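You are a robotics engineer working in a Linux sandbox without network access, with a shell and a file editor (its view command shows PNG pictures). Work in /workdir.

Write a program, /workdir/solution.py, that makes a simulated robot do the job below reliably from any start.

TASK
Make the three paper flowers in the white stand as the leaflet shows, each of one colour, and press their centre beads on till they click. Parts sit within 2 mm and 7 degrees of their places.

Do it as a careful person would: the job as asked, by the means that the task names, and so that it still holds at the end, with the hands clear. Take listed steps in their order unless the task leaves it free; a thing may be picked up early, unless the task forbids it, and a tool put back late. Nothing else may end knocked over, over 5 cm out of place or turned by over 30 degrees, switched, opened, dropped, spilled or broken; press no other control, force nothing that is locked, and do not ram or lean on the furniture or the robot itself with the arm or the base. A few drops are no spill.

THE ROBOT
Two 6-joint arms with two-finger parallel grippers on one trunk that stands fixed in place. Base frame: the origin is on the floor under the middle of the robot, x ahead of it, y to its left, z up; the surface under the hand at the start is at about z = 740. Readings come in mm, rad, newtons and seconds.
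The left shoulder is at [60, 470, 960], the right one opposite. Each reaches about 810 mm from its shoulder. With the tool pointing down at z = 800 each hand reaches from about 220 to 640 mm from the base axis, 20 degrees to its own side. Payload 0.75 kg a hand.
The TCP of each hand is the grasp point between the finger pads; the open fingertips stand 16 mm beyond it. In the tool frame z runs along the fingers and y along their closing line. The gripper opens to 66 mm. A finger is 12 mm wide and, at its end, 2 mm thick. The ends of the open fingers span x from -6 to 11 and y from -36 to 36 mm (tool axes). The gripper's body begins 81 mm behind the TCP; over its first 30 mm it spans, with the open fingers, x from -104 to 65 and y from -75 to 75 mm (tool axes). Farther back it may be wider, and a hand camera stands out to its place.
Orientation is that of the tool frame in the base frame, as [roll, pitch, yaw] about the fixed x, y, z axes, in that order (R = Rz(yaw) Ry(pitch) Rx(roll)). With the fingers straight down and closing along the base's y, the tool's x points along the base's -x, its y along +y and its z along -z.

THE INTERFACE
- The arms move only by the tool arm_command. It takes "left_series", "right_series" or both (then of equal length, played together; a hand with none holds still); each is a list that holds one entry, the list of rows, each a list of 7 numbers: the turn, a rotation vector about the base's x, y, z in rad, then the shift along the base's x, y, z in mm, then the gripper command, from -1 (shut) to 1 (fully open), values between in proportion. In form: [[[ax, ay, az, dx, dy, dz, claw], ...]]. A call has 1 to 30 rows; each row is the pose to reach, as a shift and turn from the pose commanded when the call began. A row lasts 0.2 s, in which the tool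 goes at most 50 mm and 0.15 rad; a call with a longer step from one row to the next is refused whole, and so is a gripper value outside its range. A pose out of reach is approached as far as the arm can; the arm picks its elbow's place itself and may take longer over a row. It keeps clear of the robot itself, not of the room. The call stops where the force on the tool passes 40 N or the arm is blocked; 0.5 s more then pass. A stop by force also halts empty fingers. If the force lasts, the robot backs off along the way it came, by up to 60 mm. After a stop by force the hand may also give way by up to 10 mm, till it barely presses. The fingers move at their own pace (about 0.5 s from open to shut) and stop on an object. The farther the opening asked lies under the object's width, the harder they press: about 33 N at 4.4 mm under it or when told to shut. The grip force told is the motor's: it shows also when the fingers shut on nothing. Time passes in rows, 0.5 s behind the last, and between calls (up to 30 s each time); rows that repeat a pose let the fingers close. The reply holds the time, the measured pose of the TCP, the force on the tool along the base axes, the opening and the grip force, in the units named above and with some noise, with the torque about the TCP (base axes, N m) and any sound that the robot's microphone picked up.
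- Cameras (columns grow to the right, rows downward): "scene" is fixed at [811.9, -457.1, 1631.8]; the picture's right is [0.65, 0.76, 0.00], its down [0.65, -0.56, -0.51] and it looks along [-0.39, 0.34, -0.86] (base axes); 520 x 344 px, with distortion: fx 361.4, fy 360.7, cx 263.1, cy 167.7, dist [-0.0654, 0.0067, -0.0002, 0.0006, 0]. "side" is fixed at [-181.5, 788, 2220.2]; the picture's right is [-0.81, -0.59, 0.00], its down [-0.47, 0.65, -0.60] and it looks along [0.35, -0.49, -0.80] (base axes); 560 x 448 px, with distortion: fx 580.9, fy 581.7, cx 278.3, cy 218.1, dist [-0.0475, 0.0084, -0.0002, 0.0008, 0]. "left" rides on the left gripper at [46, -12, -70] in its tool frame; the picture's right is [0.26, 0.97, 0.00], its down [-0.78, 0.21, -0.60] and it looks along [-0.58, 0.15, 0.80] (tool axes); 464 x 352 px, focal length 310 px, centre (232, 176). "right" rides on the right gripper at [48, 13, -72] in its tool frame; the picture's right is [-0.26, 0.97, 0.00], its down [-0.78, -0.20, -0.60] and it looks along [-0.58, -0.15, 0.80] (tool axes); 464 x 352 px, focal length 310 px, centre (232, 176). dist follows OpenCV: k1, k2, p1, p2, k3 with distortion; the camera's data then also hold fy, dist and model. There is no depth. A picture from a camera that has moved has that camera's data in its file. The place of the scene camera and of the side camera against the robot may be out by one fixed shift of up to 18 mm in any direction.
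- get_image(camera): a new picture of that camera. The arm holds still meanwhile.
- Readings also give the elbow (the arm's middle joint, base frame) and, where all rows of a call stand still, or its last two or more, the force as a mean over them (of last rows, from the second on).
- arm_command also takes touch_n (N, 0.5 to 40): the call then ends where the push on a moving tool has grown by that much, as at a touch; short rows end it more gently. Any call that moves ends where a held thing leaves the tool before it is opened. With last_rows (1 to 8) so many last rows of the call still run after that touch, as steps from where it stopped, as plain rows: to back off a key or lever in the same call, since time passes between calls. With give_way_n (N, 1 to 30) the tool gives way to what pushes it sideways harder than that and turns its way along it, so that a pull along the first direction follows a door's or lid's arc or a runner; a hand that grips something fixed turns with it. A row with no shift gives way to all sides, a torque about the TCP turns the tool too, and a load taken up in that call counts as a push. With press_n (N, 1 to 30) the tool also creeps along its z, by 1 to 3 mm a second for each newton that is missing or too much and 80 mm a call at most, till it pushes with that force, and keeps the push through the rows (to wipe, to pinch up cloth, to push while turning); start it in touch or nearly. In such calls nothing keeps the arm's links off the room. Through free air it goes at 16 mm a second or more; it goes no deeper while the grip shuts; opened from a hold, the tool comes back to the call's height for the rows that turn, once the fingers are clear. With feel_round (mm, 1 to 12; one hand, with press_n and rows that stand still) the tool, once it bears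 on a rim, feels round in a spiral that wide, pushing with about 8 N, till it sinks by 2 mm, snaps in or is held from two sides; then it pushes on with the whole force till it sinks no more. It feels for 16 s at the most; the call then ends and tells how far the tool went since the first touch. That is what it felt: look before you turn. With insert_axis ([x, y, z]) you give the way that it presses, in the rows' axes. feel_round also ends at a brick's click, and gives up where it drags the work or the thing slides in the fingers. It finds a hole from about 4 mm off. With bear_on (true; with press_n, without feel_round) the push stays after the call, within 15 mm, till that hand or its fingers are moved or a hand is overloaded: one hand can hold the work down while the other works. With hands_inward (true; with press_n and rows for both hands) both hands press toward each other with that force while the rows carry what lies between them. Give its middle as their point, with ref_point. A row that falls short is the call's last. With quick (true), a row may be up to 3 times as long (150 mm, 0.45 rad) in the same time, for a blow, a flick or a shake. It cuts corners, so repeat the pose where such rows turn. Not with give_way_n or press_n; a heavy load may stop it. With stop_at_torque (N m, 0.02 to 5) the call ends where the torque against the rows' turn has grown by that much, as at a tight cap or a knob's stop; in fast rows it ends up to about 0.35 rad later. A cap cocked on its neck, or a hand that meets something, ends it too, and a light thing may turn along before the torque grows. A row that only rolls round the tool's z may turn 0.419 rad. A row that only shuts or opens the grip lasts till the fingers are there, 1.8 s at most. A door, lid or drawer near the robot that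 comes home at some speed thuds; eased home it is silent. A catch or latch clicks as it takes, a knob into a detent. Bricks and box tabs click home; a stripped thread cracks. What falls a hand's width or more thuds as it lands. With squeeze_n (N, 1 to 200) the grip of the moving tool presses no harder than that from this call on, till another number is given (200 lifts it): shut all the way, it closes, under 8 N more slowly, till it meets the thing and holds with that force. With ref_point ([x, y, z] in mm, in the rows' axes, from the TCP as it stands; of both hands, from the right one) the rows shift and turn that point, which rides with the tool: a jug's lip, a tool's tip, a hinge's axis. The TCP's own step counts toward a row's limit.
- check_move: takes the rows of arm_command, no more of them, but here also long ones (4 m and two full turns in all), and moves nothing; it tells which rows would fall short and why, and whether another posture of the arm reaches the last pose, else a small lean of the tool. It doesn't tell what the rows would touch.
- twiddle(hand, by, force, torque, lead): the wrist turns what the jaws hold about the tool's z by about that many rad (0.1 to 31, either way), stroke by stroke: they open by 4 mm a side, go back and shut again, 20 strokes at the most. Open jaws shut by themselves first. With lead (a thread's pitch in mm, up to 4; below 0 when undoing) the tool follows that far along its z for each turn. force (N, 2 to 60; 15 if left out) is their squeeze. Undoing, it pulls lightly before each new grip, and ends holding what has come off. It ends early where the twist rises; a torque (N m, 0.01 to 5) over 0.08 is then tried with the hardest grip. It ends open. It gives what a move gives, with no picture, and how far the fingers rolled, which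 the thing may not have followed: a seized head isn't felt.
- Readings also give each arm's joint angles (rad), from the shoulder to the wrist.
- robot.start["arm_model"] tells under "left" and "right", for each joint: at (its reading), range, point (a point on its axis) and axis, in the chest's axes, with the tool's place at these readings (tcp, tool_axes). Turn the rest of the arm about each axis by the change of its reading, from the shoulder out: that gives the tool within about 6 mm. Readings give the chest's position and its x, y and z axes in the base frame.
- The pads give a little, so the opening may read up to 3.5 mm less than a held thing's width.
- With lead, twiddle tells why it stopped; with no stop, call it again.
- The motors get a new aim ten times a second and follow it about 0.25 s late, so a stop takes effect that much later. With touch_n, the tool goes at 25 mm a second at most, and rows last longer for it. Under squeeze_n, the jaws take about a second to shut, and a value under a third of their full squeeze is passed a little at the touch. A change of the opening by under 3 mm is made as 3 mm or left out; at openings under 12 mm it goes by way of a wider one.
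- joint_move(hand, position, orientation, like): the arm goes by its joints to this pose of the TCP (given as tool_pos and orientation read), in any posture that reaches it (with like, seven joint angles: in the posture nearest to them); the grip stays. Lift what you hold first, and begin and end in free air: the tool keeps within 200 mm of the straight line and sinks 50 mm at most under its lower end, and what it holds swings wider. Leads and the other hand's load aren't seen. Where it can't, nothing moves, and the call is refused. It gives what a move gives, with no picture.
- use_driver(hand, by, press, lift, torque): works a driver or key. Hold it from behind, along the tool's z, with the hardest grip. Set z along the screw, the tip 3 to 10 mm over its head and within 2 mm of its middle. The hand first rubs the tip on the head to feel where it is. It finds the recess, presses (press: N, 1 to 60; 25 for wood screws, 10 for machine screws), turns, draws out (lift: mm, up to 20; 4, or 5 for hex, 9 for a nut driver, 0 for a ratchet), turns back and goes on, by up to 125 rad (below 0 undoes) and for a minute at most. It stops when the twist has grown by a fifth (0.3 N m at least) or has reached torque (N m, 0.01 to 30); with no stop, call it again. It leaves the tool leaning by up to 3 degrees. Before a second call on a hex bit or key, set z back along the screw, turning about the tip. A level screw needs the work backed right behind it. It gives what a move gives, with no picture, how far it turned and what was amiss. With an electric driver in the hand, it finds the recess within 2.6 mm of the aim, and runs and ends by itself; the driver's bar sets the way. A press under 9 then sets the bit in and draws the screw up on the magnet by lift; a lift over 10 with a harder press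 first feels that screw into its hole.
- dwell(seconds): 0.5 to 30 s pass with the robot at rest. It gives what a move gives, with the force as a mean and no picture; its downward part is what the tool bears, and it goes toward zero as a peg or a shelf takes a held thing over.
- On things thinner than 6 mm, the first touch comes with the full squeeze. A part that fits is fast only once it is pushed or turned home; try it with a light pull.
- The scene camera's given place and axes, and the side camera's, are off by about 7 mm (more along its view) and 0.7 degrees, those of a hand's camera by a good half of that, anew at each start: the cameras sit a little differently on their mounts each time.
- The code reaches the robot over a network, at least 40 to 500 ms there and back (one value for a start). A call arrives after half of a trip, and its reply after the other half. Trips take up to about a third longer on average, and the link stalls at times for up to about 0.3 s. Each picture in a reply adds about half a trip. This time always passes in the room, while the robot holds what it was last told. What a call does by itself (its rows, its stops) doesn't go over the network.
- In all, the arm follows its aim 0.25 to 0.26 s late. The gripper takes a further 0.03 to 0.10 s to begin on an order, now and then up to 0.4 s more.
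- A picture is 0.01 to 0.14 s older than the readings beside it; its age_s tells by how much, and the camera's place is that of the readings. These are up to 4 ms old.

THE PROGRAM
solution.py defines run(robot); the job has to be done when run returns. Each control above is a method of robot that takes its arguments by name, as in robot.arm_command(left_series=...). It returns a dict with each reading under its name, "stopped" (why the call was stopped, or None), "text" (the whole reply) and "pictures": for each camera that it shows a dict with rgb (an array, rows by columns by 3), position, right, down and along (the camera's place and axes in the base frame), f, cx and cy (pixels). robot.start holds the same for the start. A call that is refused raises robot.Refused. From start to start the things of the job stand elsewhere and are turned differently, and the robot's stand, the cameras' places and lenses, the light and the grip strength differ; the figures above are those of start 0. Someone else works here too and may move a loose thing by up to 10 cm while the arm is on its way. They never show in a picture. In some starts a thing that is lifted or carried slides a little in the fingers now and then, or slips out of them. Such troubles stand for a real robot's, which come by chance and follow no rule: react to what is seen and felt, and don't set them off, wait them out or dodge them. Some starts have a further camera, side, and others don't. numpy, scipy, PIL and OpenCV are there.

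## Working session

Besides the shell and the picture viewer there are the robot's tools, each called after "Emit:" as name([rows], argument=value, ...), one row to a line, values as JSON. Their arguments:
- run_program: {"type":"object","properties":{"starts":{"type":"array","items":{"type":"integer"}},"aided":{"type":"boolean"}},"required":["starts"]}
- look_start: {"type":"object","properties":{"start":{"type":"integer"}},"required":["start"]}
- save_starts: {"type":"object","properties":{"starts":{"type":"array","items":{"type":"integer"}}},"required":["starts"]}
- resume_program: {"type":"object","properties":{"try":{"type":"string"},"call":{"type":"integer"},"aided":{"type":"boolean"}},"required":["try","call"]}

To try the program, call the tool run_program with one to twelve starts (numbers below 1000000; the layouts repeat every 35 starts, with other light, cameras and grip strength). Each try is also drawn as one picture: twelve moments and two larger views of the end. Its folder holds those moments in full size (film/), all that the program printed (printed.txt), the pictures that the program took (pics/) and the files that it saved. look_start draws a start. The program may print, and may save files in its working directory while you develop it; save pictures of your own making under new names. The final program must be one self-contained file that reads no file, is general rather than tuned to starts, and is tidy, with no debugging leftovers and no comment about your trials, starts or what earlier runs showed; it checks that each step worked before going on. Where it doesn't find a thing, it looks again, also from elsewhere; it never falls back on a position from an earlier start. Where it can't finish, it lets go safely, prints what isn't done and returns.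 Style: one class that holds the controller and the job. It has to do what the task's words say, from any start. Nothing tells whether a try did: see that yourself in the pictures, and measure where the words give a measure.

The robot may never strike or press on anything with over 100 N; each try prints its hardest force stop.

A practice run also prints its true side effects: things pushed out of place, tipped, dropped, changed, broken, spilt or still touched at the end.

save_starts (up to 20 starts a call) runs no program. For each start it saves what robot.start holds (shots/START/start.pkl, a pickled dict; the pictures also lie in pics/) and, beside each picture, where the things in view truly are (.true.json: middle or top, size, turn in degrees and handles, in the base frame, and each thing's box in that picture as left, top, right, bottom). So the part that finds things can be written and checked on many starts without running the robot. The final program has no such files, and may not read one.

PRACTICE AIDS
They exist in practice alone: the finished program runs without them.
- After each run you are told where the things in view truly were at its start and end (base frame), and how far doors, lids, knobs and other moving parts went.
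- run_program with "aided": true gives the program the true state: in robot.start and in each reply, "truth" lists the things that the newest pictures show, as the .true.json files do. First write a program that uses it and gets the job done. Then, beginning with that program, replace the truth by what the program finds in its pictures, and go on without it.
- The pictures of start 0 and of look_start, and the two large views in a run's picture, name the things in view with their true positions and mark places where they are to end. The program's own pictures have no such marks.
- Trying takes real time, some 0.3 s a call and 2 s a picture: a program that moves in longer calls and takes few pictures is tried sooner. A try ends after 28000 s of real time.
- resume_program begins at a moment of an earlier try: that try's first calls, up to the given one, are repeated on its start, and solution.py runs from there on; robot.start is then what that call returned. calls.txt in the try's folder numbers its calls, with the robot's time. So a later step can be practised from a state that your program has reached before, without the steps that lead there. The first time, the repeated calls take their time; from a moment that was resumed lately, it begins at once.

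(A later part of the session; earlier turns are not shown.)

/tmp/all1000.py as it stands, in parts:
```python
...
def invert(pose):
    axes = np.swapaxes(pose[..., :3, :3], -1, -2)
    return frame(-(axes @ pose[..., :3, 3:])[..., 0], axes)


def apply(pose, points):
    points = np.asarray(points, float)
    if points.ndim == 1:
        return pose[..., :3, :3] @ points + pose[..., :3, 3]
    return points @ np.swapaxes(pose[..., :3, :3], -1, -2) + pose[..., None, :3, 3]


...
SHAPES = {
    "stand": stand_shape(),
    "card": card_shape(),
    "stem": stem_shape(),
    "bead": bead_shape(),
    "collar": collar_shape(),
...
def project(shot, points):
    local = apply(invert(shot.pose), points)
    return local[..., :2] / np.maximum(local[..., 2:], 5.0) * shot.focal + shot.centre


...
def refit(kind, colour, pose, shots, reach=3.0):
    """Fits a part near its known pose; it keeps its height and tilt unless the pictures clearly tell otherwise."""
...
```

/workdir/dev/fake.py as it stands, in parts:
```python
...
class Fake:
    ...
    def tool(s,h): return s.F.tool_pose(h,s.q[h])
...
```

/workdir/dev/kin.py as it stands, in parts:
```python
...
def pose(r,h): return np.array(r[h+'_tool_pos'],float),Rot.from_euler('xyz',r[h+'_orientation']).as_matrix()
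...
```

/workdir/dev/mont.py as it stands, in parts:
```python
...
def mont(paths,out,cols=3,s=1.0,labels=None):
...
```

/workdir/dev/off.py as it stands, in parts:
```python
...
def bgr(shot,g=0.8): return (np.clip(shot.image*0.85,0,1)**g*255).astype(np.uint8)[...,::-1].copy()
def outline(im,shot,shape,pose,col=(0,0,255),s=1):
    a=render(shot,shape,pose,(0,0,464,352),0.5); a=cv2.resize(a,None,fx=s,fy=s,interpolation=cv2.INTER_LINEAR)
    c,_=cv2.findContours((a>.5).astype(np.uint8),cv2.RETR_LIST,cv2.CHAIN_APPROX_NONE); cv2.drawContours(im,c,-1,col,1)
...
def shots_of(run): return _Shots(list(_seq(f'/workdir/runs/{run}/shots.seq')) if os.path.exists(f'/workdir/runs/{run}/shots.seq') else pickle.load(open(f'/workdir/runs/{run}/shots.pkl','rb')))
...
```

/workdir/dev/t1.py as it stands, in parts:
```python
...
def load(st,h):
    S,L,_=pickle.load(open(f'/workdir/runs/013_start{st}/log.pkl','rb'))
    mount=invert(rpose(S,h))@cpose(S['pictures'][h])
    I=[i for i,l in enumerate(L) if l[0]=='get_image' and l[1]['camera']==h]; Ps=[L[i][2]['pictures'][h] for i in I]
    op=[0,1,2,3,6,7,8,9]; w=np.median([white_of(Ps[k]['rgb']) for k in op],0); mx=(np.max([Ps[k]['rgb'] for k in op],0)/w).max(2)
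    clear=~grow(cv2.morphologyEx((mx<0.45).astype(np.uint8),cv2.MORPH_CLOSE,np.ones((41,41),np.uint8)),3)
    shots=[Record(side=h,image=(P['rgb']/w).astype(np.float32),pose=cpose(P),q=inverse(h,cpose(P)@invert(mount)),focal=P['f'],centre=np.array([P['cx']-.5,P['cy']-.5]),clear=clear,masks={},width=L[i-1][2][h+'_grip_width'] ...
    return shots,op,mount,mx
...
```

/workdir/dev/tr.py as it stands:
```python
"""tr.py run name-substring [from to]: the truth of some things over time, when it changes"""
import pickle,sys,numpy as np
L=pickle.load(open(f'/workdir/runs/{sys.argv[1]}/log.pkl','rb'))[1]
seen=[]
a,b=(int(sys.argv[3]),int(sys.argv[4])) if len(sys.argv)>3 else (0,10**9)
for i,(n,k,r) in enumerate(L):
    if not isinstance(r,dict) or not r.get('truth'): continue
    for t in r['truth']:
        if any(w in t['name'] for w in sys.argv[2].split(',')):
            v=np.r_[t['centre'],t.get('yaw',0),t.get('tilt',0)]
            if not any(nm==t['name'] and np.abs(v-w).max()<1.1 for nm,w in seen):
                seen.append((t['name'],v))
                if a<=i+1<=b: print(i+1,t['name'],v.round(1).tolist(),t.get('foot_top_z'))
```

View /workdir/view/a.png

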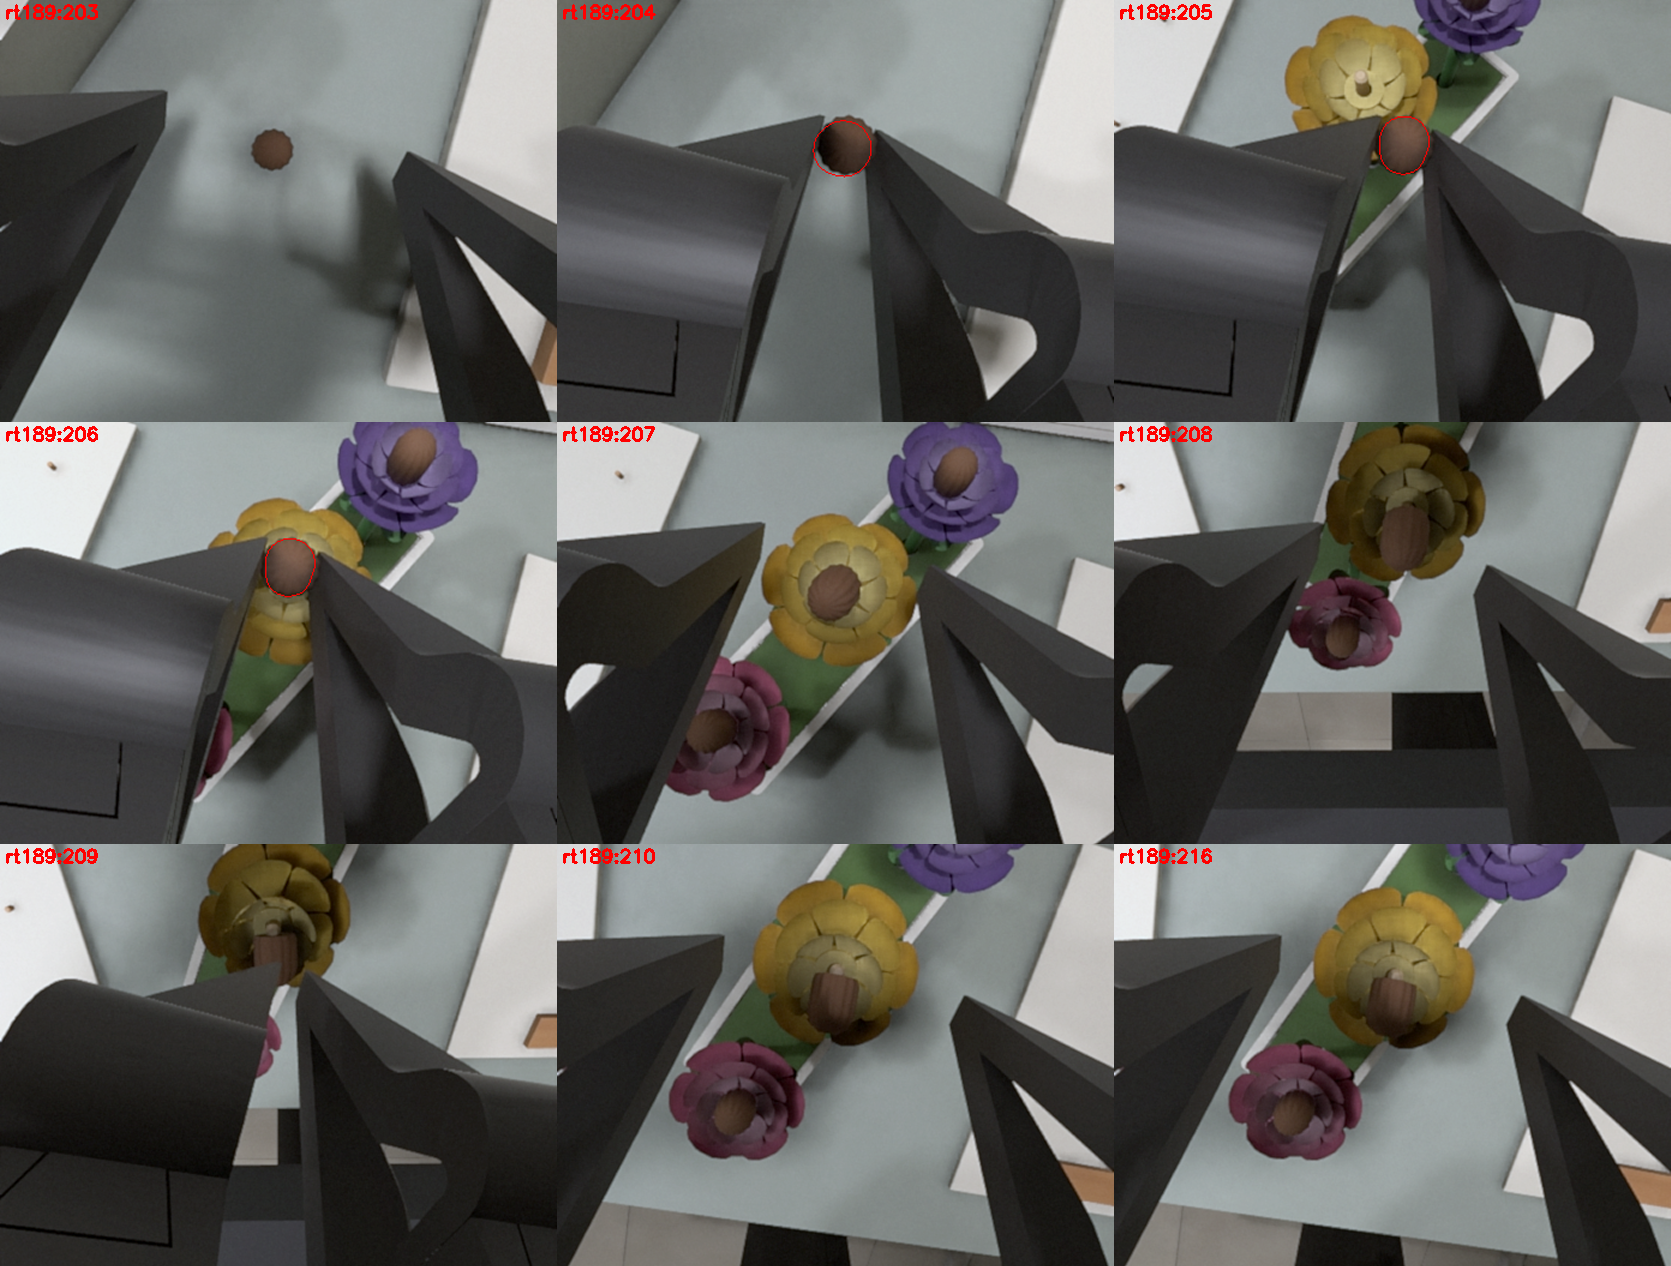

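```bash
cd /workdir; cat src/c1_vision.py; grep -n "^def refit" -A32 src/c2_find.py; grep -n "def alone" -A14 src/*.py
```

```text
# ---------------------------------------------------------------- seeing

def blur(image, sigma):
    return cv2.GaussianBlur(np.asarray(image, np.float32), (0, 0), sigma)


def grow(mask, pixels):
    """Widens a mask by so many pixels, or narrows it if that is below zero."""
    disc = cv2.getStructuringElement(cv2.MORPH_ELLIPSE, (2 * abs(pixels) + 1,) * 2)
    return (cv2.dilate if pixels > 0 else cv2.erode)(mask.astype(np.uint8), disc) > 0


def white_of(pictures):
    """The colour of the brightest neutral things in some pictures, where they aren't overexposed."""
    pixels = np.concatenate([cv2.blur(rgb.astype(np.float32), (5, 5))[~grow(rgb.max(2) > 250, 3)] for rgb in pictures])
    floor = pixels.min(1)
    return np.median(pixels[floor >= np.percentile(floor, 95)], 0)


def colour_mask(shot, colour):
    """Pixels of one hue, whatever their brightness."""
    if colour not in shot.masks:
        smooth = blur(shot.image, 0.8) + 0.015
        red, blue = np.log(smooth[..., 0] / smooth[..., 1]), np.log(smooth[..., 2] / smooth[..., 1])
        hue, least = np.radians(TINTS[colour][0]), TINTS[colour][1]
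        strength = red * np.cos(hue) + blue * np.sin(hue)
        stray = np.abs(blue * np.cos(hue) - red * np.sin(hue))
        shot.masks[colour] = ((strength > least) & (stray < 0.04 + 0.24 * strength)
                              & (smooth.max(2) > 0.08) & shot.clear)
    return shot.masks[colour]


def blobs(mask, least):
    """The mask's connected patches, each as an array of (column, row)."""
    count, labels = cv2.connectedComponents(grow(grow(mask, 1), -1).astype(np.uint8))
    sizes = np.bincount(labels.ravel(), minlength=count)
    return [np.argwhere(labels == k)[:, ::-1].astype(float) for k in range(1, count) if sizes[k] >= least]


def project(shot, points):
    local = apply(invert(shot.pose), points)
    return local[..., :2] / np.maximum(local[..., 2:], 5.0) * shot.focal + shot.centre


def rays(shot, pixels):
    flat = (np.asarray(pixels, float) - shot.centre) / shot.focal
    return np.concatenate([flat, np.ones_like(flat[..., :1])], -1) @ shot.pose[:3, :3].T


def on_level(shot, pixels, height):
    """Where the pixels' rays meet a level plane."""
    eye, ways = shot.pose[:3, 3], rays(shot, pixels)
    return eye + ways * ((height - eye[2]) / np.minimum(ways[..., 2], -0.05))[..., None]


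def scale_at(shot, point):
    """Pixels a millimetre at a point."""
    return shot.focal / max(apply(invert(shot.pose), point)[2], 5.0)


def window(shot, points, margin):
    """The part of the picture round some points, as left, top, right, bottom."""
    pixels, size = project(shot, points), shot.image.shape[1::-1]
    low = np.clip(pixels.min(0) - margin, 0, size).astype(int)
    return (*low, *np.clip(pixels.max(0) + margin + 1, 0, size).astype(int))


def crop(image, box):
    return image[box[1]:box[3], box[0]:box[2]]


def render(shot, shape, pose, box, sigma=1.0):
    """How much of each pixel in the box the shape covers."""
    size, fine = (box[2] - box[0], box[3] - box[1]), 3
    pixels = ((project(shot, apply(pose, shape.points)) - box[:2] + 0.5) * fine - 0.5) * 16
    pieces = np.split(np.round(pixels).astype(np.int32), shape.cuts)
    canvas = np.zeros((size[1] * fine, size[0] * fine), np.uint8)
    for piece in pieces[:shape.solids]:
        cv2.fillConvexPoly(canvas, cv2.convexHull(piece), 255, 8, 4)
    for piece in pieces[shape.solids:shape.solids + shape.sheets]:
        cv2.fillPoly(canvas, [piece], 255, 8, 4)
    rims = pieces[shape.solids + shape.sheets:]
    for pair in zip(rims[::2], rims[1::2]):
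        area, common = cv2.intersectConvexConvex(*(cv2.convexHull(rim.astype(np.float32)) for rim in pair))
        if area > 0:
            cv2.fillConvexPoly(canvas, np.round(common).astype(np.int32), 0, 8, 4)
    return blur(cv2.resize(canvas, size, interpolation=cv2.INTER_AREA), sigma) / 255


def unmix(image, model, clear):
    """Each pixel's share of the thing's colour against the colour beside it, and how sure that is."""
    def local_colour(where):
        weight = (where & clear).astype(np.float32)
        return blur(image * weight[..., None], 2.5) / (blur(weight, 2.5)[..., None] + 1e-6), blur(weight, 2.5) > 0.01

    (inner, has_inner), (outer, has_outer) = local_colour(model > 0.88), local_colour(model < 0.06)
    ii, io, oo = (inner * inner).sum(2), (inner * outer).sum(2), (outer * outer).sum(2)
    pi, po = (image * inner).sum(2), (image * outer).sum(2)
    slack = 2e-3 * ii * oo / (ii + oo + 1e-6) + 1e-5
    ii, io, oo, pi, po = ii + slack, io + slack, oo + slack, pi + slack, po + slack
    own, other = np.maximum(pi * oo - po * io, 0), np.maximum(po * ii - pi * io, 0)
    contrast = (ii * oo - io * io) / np.maximum(ii, oo)
    return own / (own + other + 1e-12), contrast / (contrast + 0.03 ** 2) * (has_inner & has_outer & clear)


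def fit(shape, colours, pose, shots, trust=(30.0, 30.0, 0.6, 1.0), stages=(3.0, 1.5, 0, 0)):
    """Moves a shape till its outline matches the pictures.

    A stage above zero matches the colour masks blurred by so many pixels, a zero the fine edges.
    Trust is the expected error of the given pose: place and height (mm), tilt and spin (rad).
    Returns the pose and the share of the outline's area that still disagrees.
    """
    first, miss = pose, 9.0
    stiffness = np.diag(1 / np.repeat(trust, (2, 1, 2, 1)) ** 2)

    def moved(start, step):
        axes = start[:3, :3] @ turn(step[3:])
        return frame(apply(start, shape.centre) + step[:3] - axes @ shape.centre, axes)

    for stage in stages:
        sigma, views = max(stage, 1.0), []
        for shot in shots:
            box = window(shot, apply(pose, shape.points), 6 + 3 * stage)
            if min(box[2] - box[0], box[3] - box[1]) < 10:
                continue
            clear = crop(shot.clear, box)
            mask = crop(np.any([colour_mask(shot, colour) for colour in colours], 0), box)
            if stage:
                seen, weight = blur(mask, sigma) / (blur(clear, sigma) + 1e-6), clear.astype(np.float32)
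            else:
                seen, weight = unmix(crop(shot.image, box), render(shot, shape, pose, box), clear)
            views.append((shot, box, seen, weight, mask))
        if not views:
            return pose, 9.0
        pixel = sigma / scale_at(views[0][0], apply(pose, shape.centre))
        probes = np.diag([0.6 * pixel] * 3 + [2.5 * pixel / shape.size] * 3)
        for _ in range(4 if stage else 2):
            gone = np.r_[apply(pose, shape.centre) - apply(first, shape.centre),
                         first[:3, :3].T @ turn_between(first, pose)]
            normal, pull = stiffness.copy(), -stiffness @ gone
            for shot, box, seen, weight, _ in views:
                error = seen - render(shot, shape, pose, box, sigma)
                slopes = np.array([(render(shot, shape, moved(pose, probe), box, sigma)
                                    - render(shot, shape, moved(pose, -probe), box, sigma)).ravel() / (2 * probe.sum())
                                   for probe in probes])
                weighted = slopes * (4 * sigma * weight / (1 + (error / 0.4) ** 2)).ravel()
                normal += weighted @ slopes.T
                pull += weighted @ error.ravel()
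            step = np.linalg.solve(normal, pull)
            step /= max(1.0, length(step[3:]) / 0.3)
            pose = moved(pose, step)
            if (np.abs(step) < 0.3 * probes.diagonal()).all():
                break
    wrong = total = 0.0
    for shot, box, _, _, mask in views:
        model, clear = render(shot, shape, pose, box), crop(shot.clear, box)
        near = grow(model > 0.5, 4) & clear
        wrong += np.clip(np.abs(blur(mask, 1.0) - model) * 2 - 0.5, 0, 1)[near].sum()
        total += model[clear].sum()
    return pose, wrong / total if total > 20 else 9.0


def refit(kind, colour, pose, shots, reach=3.0):
    """Fits a part near its known pose; it keeps its height and tilt unless the pictures clearly tell otherwise."""
    shape, spin = SHAPES[kind], 1e-4 if kind in ROUND else 0.2
    free, free_miss = fit(shape, [colour], pose, shots, (reach, 3, 0.15, spin), (reach + 1, 2, 0, 0))
    start = frame([*apply(free, shape.centre)[:2], apply(pose, shape.centre)[2]], pose[:3, :3]) @ frame(-shape.centre)
    start = start @ frame(axes=rotation(2, (pose[:3, :3].T @ turn_between(pose, free))[2]))
    kept, kept_miss = fit(shape, [colour], start, shots, (2, 1e-3, 1e-4, spin), (1.5, 0, 0))
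    changed = abs((apply(free, shape.centre) - apply(kept, shape.centre))[2]) > 2.5 or free[:3, 2] @ pose[:3, 2] < 0.996
    return (free, free_miss) if changed and free_miss < kept_miss - 0.01 else (kept, kept_miss)


def petal_guesses(shot, colour):
    """Flat-lying cups or collars that could explain the patches of one colour."""
    guesses = []
    for pixels in blobs(colour_mask(shot, colour), 60):
        spots = on_level(shot, pixels, BOARD_Z + 6)
        middle = spots.mean(0)
        offsets = (spots - middle)[:, :2]
        radii = length(offsets)
        reach = np.percentile(radii, 97) * 1.03
        if not 10 < reach < 38:
            continue
        outer = radii > 0.75 * reach
        spin = np.angle((radii[outer] ** 4 * np.exp(6j * heading(offsets[outer]))).sum()) / 6
        kinds = ["collar"] if colour == "green" else sorted(CUPS, key=lambda k: abs(np.log(SHAPES[k].radius / reach)))
        guesses.append((kinds[0], frame(middle - 6 * UP, rotation(2, spin))))
    return guesses


def sample(image, pixels, outside=0):
    """The image's values at the pixels."""
    columns, rows = np.moveaxis(np.round(np.clip(pixels, -9, 9999)).astype(int), -1, 0)
    inside = (columns >= 0) & (columns < image.shape[1]) & (rows >= 0) & (rows < image.shape[0])
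    values = image[np.where(inside, rows, 0), np.where(inside, columns, 0)]
    values[~inside] = outside
    return values


def shown(shot, shape, pose):
    """The share of a shape that is in the picture and not behind a finger."""
    return sample(shot.clear, project(shot, apply(pose, shape.points))).mean()


def without(shot, *bodies):
    """The same picture with the convex hulls of some sets of points left out."""
    hidden = np.zeros(shot.clear.shape, np.uint8)
    for points in bodies:
        if apply(invert(shot.pose), points)[:, 2].max() > 5:
            cv2.fillConvexPoly(hidden, cv2.convexHull(np.round(project(shot, points)).astype(np.int32)), 1)
    clear = shot.clear & (hidden == 0)
    return Record(**{**vars(shot), "clear": clear, "masks": {name: mask & clear for name, mask in shot.masks.items()}})


def without_moss(shot, card):
    """The same picture, in which the yellower green of the card, given by its corners, doesn't count as green."""
    smooth, green, beside = blur(shot.image, 1.2) + 0.015, colour_mask(shot, "green"), without(shot, card).clear
    hue = np.degrees(heading(np.log(smooth[..., ::2] / smooth[..., 1:2])))
    moss = np.percentile(np.r_[hue[green & ~beside], [-118] * 50], 60)
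    return Record(**{**vars(shot), "masks": {"green": green & (beside | (hue < moss - 5.5))}})
src/g_stock.py:100:    def alone(self, shot, part):
src/g_stock.py-101-        """The picture without the known things that could be taken for a part."""
src/g_stock.py-102-        return without(shot, *(outline_of(other) for other in self.lookalikes(part)))
src/g_stock.py-103-
src/g_stock.py-104-    def clear_for(self, shot, part, floor):
src/g_stock.py-105-        """The picture without what could hide a loose part on a floor, or be taken for it."""
src/g_stock.py-106-        bodies = [outline_of(other) for other in self.resting_parts(but=part) if not (other.kind == "card" and other.placed)
src/g_stock.py-107-                  and (other.colour == part.colour or part.kind in ("card", "stem")
src/g_stock.py-108-                       or (other.placed and outline_of(other)[:, 2].max() > floor + 30))]
src/g_stock.py-109-        if floor < STAND_Z - 20:
src/g_stock.py-110-            bodies += [apply(self.stand.pose, SHAPES["stand"].points), *self.blocks]
src/g_stock.py-111-        elif part.kind in ("stem", "collar"):
src/g_stock.py-112-            shot = without_moss(shot, apply(self.stand.pose, SHAPES["stand"].points))
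src/g_stock.py-113-        return without(shot, easel_body(self.easel), *bodies)
src/g_stock.py-114-
```

```bash
cd /workdir; cat > dev/x7.py <<'EOF'
exec(open('/workdir/dev/off.py').read())
out=[]
for d in sorted(glob.glob('/workdir/runs/03[36]_start*')):
    run=d.split('/')[-1]; S=shots_of(run)
    for i,r in enumerate(S.S):
        if r.held and r.held[0]=='bead' and r.by in('pick','peek','went_in'):
            s=S[i]; s.run=run; s.i=i; s.image=s.image.astype(np.float16); out.append(s)
pickle.dump(out,open('/tmp/beads.pkl','wb')); print(len(out))
EOF
python3 dev/x7.py; cat > dev/x8.py <<'EOF'
exec(open('/workdir/dev/off.py').read())
B=pickle.load(open('/tmp/beads.pkl','rb')); shape=SHAPES['bead']; ims=[];lab=[]; ys=[]
for s in B:
    s.image=s.image.astype(np.float32); pose=s.tool@s.held[2]
    if s.opening<9: continue
    p,miss=refit('bead','brown',pose,[s]); d=apply(p,shape.centre)-apply(pose,shape.centre); tilt=np.degrees(np.arccos(min(p[:3,2]@pose[:3,2],1)))
    loc=apply(invert(s.tool)@p,shape.centre); ys.append((loc[1],miss))
    if abs(d[2])>1 or tilt>3 or miss>0.12:
        print(len(ims),s.run[4:],s.i,s.by,d.round(1),'tilt %.0f miss %.2f y %.1f'%(tilt,miss,loc[1]),s.opening)
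        im=cv2.resize(bgr(s,0.6),None,fx=2,fy=2,interpolation=cv2.INTER_CUBIC); outline(im,s,shape,pose,(0,255,0),2); outline(im,s,shape,p,(0,0,255),2); c=(2*project(s,apply(pose,shape.centre))).astype(int)
        ims.append(im[max(c[1]-90,0):c[1]+90,c[0]-90:c[0]+90]); lab.append(str(len(ims)-1))
print(np.percentile([y for y,m in ys],[0,2,10,50,90,98,100]),np.percentile([m for y,m in ys],[50,75,90,95]))
mont(ims[:48],'view/a.png',8,1,lab[:48])
EOF
python3 dev/x8.py
```

```text
244
0 start65 147 pick [-0.3 -9.3 -4.5] tilt 60 miss 0.14 y -2.3 14.1
1 start65 163 pick [0.4 0.1 0. ] tilt 0 miss 0.31 y -0.2 14.1
2 start66 151 pick [ 0.2 -0.4  0. ] tilt 0 miss 0.22 y -0.4 14.1
3 start66 155 pick [  0.5  -3.9 -14.7] tilt 22 miss 0.14 y -3.2 14.1
4 start66 170 pick [  0.9  -3.3 -11.6] tilt 19 miss 0.17 y -2.9 14.2
5 start66 171 peek [ 2.5 -2.3  7.1] tilt 19 miss 0.01 y -0.5 14.2
6 start66 181 pick [ 0.3 -0.8  0. ] tilt 0 miss 0.26 y -0.8 13.9
7 start67 205 pick [-1.3 -4.8  0. ] tilt 11 miss 0.09 y -0.6 13.9
8 start67 219 pick [ 0.5 -0.3  1.6] tilt 12 miss 0.17 y -0.5 14.1
9 start69 178 pick [-4.1 -4.4 -2.3] tilt 6 miss 0.17 y 1.0 14.1
10 start71 204 pick [-0.2  0.  -0. ] tilt 0 miss 0.27 y 0.1 13.8
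11 start94 173 pick [-3.3 -7.3 -4. ] tilt 15 miss 0.39 y -2.4 14.1
12 start180 167 pick [ 1.4 -0.9  0. ] tilt 0 miss 0.75 y -1.7 14.0
13 start180 171 pick [ 0.4 -0.5  0. ] tilt 0 miss 0.14 y -0.5 14.0
14 start182 186 pick [-4.1  3.6  6.1] tilt 27 miss 0.07 y 1.6 14.0
15 start184 213 pick [ 3.1 -4.7  0. ] tilt 0 miss 0.20 y -0.8 14.2
16 start184 217 pick [ 0.5 -3.  -0. ] tilt 0 miss 0.16 y -0.6 14.2
17 start184 228 pick [0.2 3.9 2.5] tilt 7 miss 0.01 y 0.1 13.9
18 start185 178 pick [-1.2 -0.   0. ] tilt 0 miss 0.15 y -0.4 14.1
19 start187 173 pick [-0.5  0.1  3.6] tilt 6 miss 0.01 y 0.0 14.0
20 start187 191 pick [-0.3  0.   0. ] tilt 0 miss 0.43 y 0.3 14.0
21 start189 204 pick [  2.4  -2.  -10.6] tilt 16 miss 0.11 y 2.4 13.9
22 start190 161 pick [-0.6 -1.5  0. ] tilt 0 miss 0.22 y 0.6 14.1
23 start190 179 pick [ 2.  -1.2  0. ] tilt 0 miss 0.18 y -0.0 14.1
[-3.17 -1.27 -0.59 -0.23  0.33  0.7   2.42] [0.02 0.04 0.08 0.17]
```

View /workdir/view/a.png

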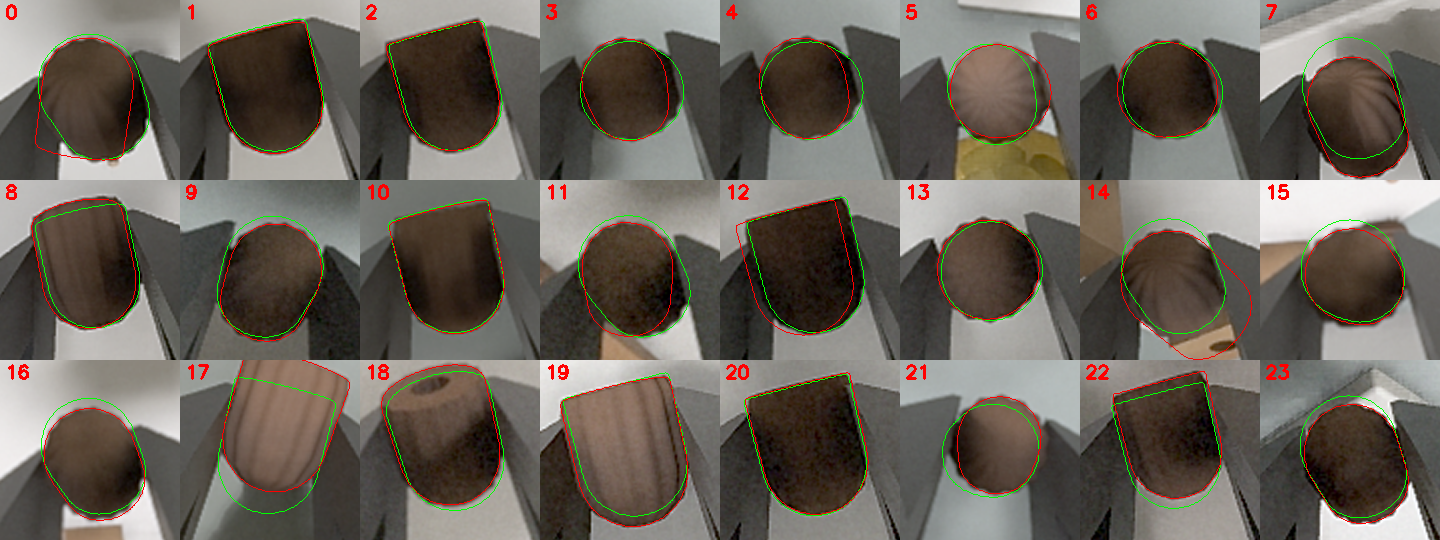

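```bash
cd /workdir; python3 dev/tr.py 036_start191 "large petal" 560 1000 | awk '{print}' | grep -E "\[40[0-9]\.0, (-?[0-9]|1[0-9])\.0" | head -40; grep -E "^(== call|Trouble|bloom|touch|straddle|bead )" runs/036_start191/trace.txt | sed -n '/bead pink/,$p' | cut -c1-140; grep -n "^def find_bloom" -A22 src/c2_find.py
```

```text
832 large petal cup [405.0, 10.0, 861.0, 141.0, 2.0] [854.0, 869.0]
837 large petal cup [402.0, 2.0, 861.0, 137.0, 2.0] [854.0, 869.0]
838 large petal cup [407.0, 4.0, 866.0, 138.0, 3.0] [858.0, 873.0]
840 large petal cup [403.0, 7.0, 861.0, 153.0, 0.0] [855.0, 868.0]
== call 687 t 1353 bead pink
== call 692 t 1364 bead pink
== call 705 t 1402 bead pink
== call 711 t 1415 bead pink
== call 715 t 1422 bead pink
== call 728 t 1456 bead pink
== call 751 t 1500 bead pink
bead pink [ 0.6 -1.   0. ] miss 0.03 False
bloom pink [ 0.1 -0.7  0.4] spin 17.0 miss 0.03
straddle left [426.9, 149.2, 902.1] tilt 0.0 az 0 yaw -0.0 [-0.4 -0.1  0. ] miss 0.11 7.5
touch [ 0.8 -1.2  0. ] 7.2
== call 769 t 1525 bead pink
bead pink [-1.5 -0.5  0. ] miss 0.13 True
bloom pink [ 0.4 -0.9 -0.2] spin 17.1 miss 0.08
== call 770 t 1525 bead purple
== call 775 t 1536 bead purple
== call 784 t 1558 bead purple
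== call 790 t 1570 bead purple
== call 794 t 1578 bead purple
== call 802 t 1593 bead purple
== call 820 t 1628 bead purple
bead purple [-1.4 -0.8  0. ] miss 0.11 False
bloom purple [-0.  -0.9 -0.2] spin -0.1 miss 0.03
straddle right [401.7, 9.3, 901.4] tilt 10.0 az 60 yaw -30.0 [-0.6  2.   0. ] miss 0.13 8.5
touch [-0.2  0.6  0.2] 9.1
== call 840 t 1659 bead purple
bead purple [-1.3 -0.3  0. ] miss 0.13 True
bloom purple [ 0.6 -1.   1.2] spin 12.3 miss 0.08
== call 841 t 1659 bead yellow
== call 850 t 1688 bead yellow
== call 861 t 1716 bead yellow
Trouble: the bead doesn't find the pin.
== call 893 t 1782 bead yellow
Trouble: the bead missed the pin.
== call 919 t 1825 bead yellow
== call 927 t 1866 bead yellow
== call 937 t 1897 bead yellow
== call 946 t 1919 bead yellow
== call 964 t 1952 bead yellow
bead yellow [ 0.2 -1.3  0. ] miss 0.07 False
bloom yellow [ 0.3 -0.9  0.8] spin 0.2 miss 0.03
straddle left [416.5, 77.5, 920.1] tilt 0.0 az 0 yaw 30.0 [-0.8 -0.1  0. ] miss 0.10 7.5
touch [ 0.3 -0.3 -0.6] 7.3
Trouble: the left arm stopped (stopped in row 1 (left hand): the held thing left the tool; the commanded pose is now the measured one).
== call 986 t 1989 bead yellow
bead yellow [-0.1  1.4 -0. ] miss 0.13 True
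bloom yellow [1.  0.1 1.2] spin -0.4 miss 0.04
== call 987 t 1989 bead pink
bead pink [ 0.9 -0.7  0. ] miss 0.03 True
bloom pink [ 0.  -1.   0.2] spin 17.7 miss 0.04
== call 990 t 1993 bead purple
bead purple [ 0.8 -1.4  0. ] miss 0.07 True
bloom purple [-0.1  0.2 -0.3] spin 12.4 miss 0.08
== call 993 t 2003 bead yellow
bead yellow [0.2 0.8 0. ] miss 0.08 True
bloom yellow [ 0.3 -0.6  0.4] spin -0.3 miss 0.03
427:def find_bloom(shot, colour, seat):
428-    """The pose of a flower's large cup, near its seat, by the flower's outline; or None."""
429-    view = without(shot, apply(seat, rings((8.5, 9), (8.5, 28))))
430-    pose, miss = fit(SHAPES["large"], [colour], seat, [view], (4, 12, 0.03, 0.2), (5, 2.5, 0, 0))
431-    print('bloom', colour, (pose - seat)[:3, 3].round(1), 'spin %.1f' % np.degrees(turn_between(seat, pose)[2]), 'miss %.2f' % miss)  # DEBUG
432-    return pose if miss < 0.25 else None
433-
434-
435-def fit_edges(shot, outline, strength, moved, doubts, reaches, start=0.0):
436-    """Moves an outline onto the strongest edges near it, round by round, each with its reach in pixels.
437-
438-    outline(pose) gives points and their outward ways; strength(inner, outer) rates the edge between points;
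439-    moved(x) gives the pose for some offsets, which are expected to stay within their doubts.
440-    Returns the pose, how well each point found its edge (0 to 1), and the offsets.
441-    """
442-    x = np.zeros(len(doubts)) + start
443-    for reach in reaches:
444-        points, outward = outline(moved(x))
445-        slopes = project(shot, points + 0.5 * outward) - project(shot, points - 0.5 * outward)
446-        pixel = (outward / length(slopes)[:, None])[:, None]
447-        steps = np.arange(-reach, reach + 0.01, 0.1)
448-        lines = points[:, None] + steps[:, None] * pixel
449-        strengths = strength(lines - 1.3 * pixel, lines + 1.3 * pixel)
```

```bash
cd /workdir; for d in runs/036_* runs/033_*; do echo $d $(grep "^bloom" $d/trace.txt | tail -3 | awk '{for(i=1;i<=NF;i++) if($i=="spin") printf "%s %s m%s; ", $2,$(i+1),$(i+3)}') touch: $(grep "^touch" $d/trace.txt | awk -F'[][]' '{split($2,a," "); printf "%s ", a[3]}'); done
```

```text
runs/036_start180 pink 6.0 m0.03; purple 0.2 m0.03; yellow 0.6 m0.03; touch: 2.4 -1.5 -1.4
runs/036_start181 pink 0.3 m0.03; purple 0.2 m0.03; yellow 0.7 m0.03; touch: 0.4 -1.3 -1.5
runs/036_start182 pink 1.4 m0.03; purple 8.1 m0.03; yellow -0.9 m0.04; touch: -0.1 -0.1 -0.6
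runs/036_start183 pink 1.5 m0.03; purple 0.3 m0.03; yellow 0.6 m0.03; touch: 0. 0.3 0.6
runs/036_start184 purple 3.2 m0.04; pink -6.9 m0.03; purple 3.4 m0.03; touch: -0.7 -0.2
runs/036_start185 pink 0.5 m0.05; purple 0.1 m0.03; yellow -2.2 m0.03; touch: -1.4 -0.9 -0.7
runs/036_start186 pink 0.3 m0.02; purple 14.1 m0.03; yellow 0.6 m0.03; touch: -1.2 -0.9 -1.4
runs/036_start187 pink -0.0 m0.03; purple -4.6 m0.03; yellow -0.8 m0.03; touch: -1. -0.4 -1.1
runs/036_start188 touch:
runs/036_start189 yellow -0.3 m0.08; yellow 0.3 m0.09; yellow 0.2 m0.05; touch: 1.6 1.9 5.1
runs/036_start190 pink 17.8 m0.03; purple 0.2 m0.03; yellow 0.6 m0.03; touch: -1.2 -1. -0.9
runs/036_start191 pink 17.7 m0.04; purple 12.4 m0.08; yellow -0.3 m0.03; touch: 0. 0.2 -0.6
runs/033_start64 pink -0.4 m0.03; purple -0.9 m0.03; yellow 0.7 m0.04; touch: 0.1 -0.7 -1.6
runs/033_start65 pink -2.1 m0.03; purple -0.6 m0.03; yellow -0.4 m0.03; touch: -0.7 -1.5 -1.3
runs/033_start66 pink -0.3 m0.03; purple -1.4 m0.04; yellow -0.2 m0.04; touch: -0.8 0.7 -0.5
runs/033_start67 pink -1.9 m0.07; purple 1.0 m0.03; yellow 1.3 m0.04; touch: -0.9 -0.8 -0.4 -0.9
runs/033_start68 touch:
runs/033_start69 pink -0.5 m0.04; purple 0.1 m0.03; yellow -0.2 m0.03; touch: -1.3 -0.4 -0.8
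runs/033_start71 pink -0.1 m0.04; pink 1.8 m0.04; pink 1.8 m0.03; touch: 1.9
runs/033_start72 pink 0.1 m0.03; purple -0.4 m0.03; yellow -0.2 m0.04; touch: 0.7 1. 1.2
runs/033_start73 purple -0.1 m0.04; pink 0.2 m0.03; purple -0.0 m0.03; touch: 1.8 0.2
runs/033_start74 touch:
runs/033_start83 pink 1.7 m0.03; purple -0.7 m0.03; yellow -0.4 m0.04; touch: -1.5 -0.7 0.6 -0.
runs/033_start94 yellow 1.4 m0.04; purple -0.8 m0.03; yellow 1.4 m0.03; touch: -0.4 1.1
```

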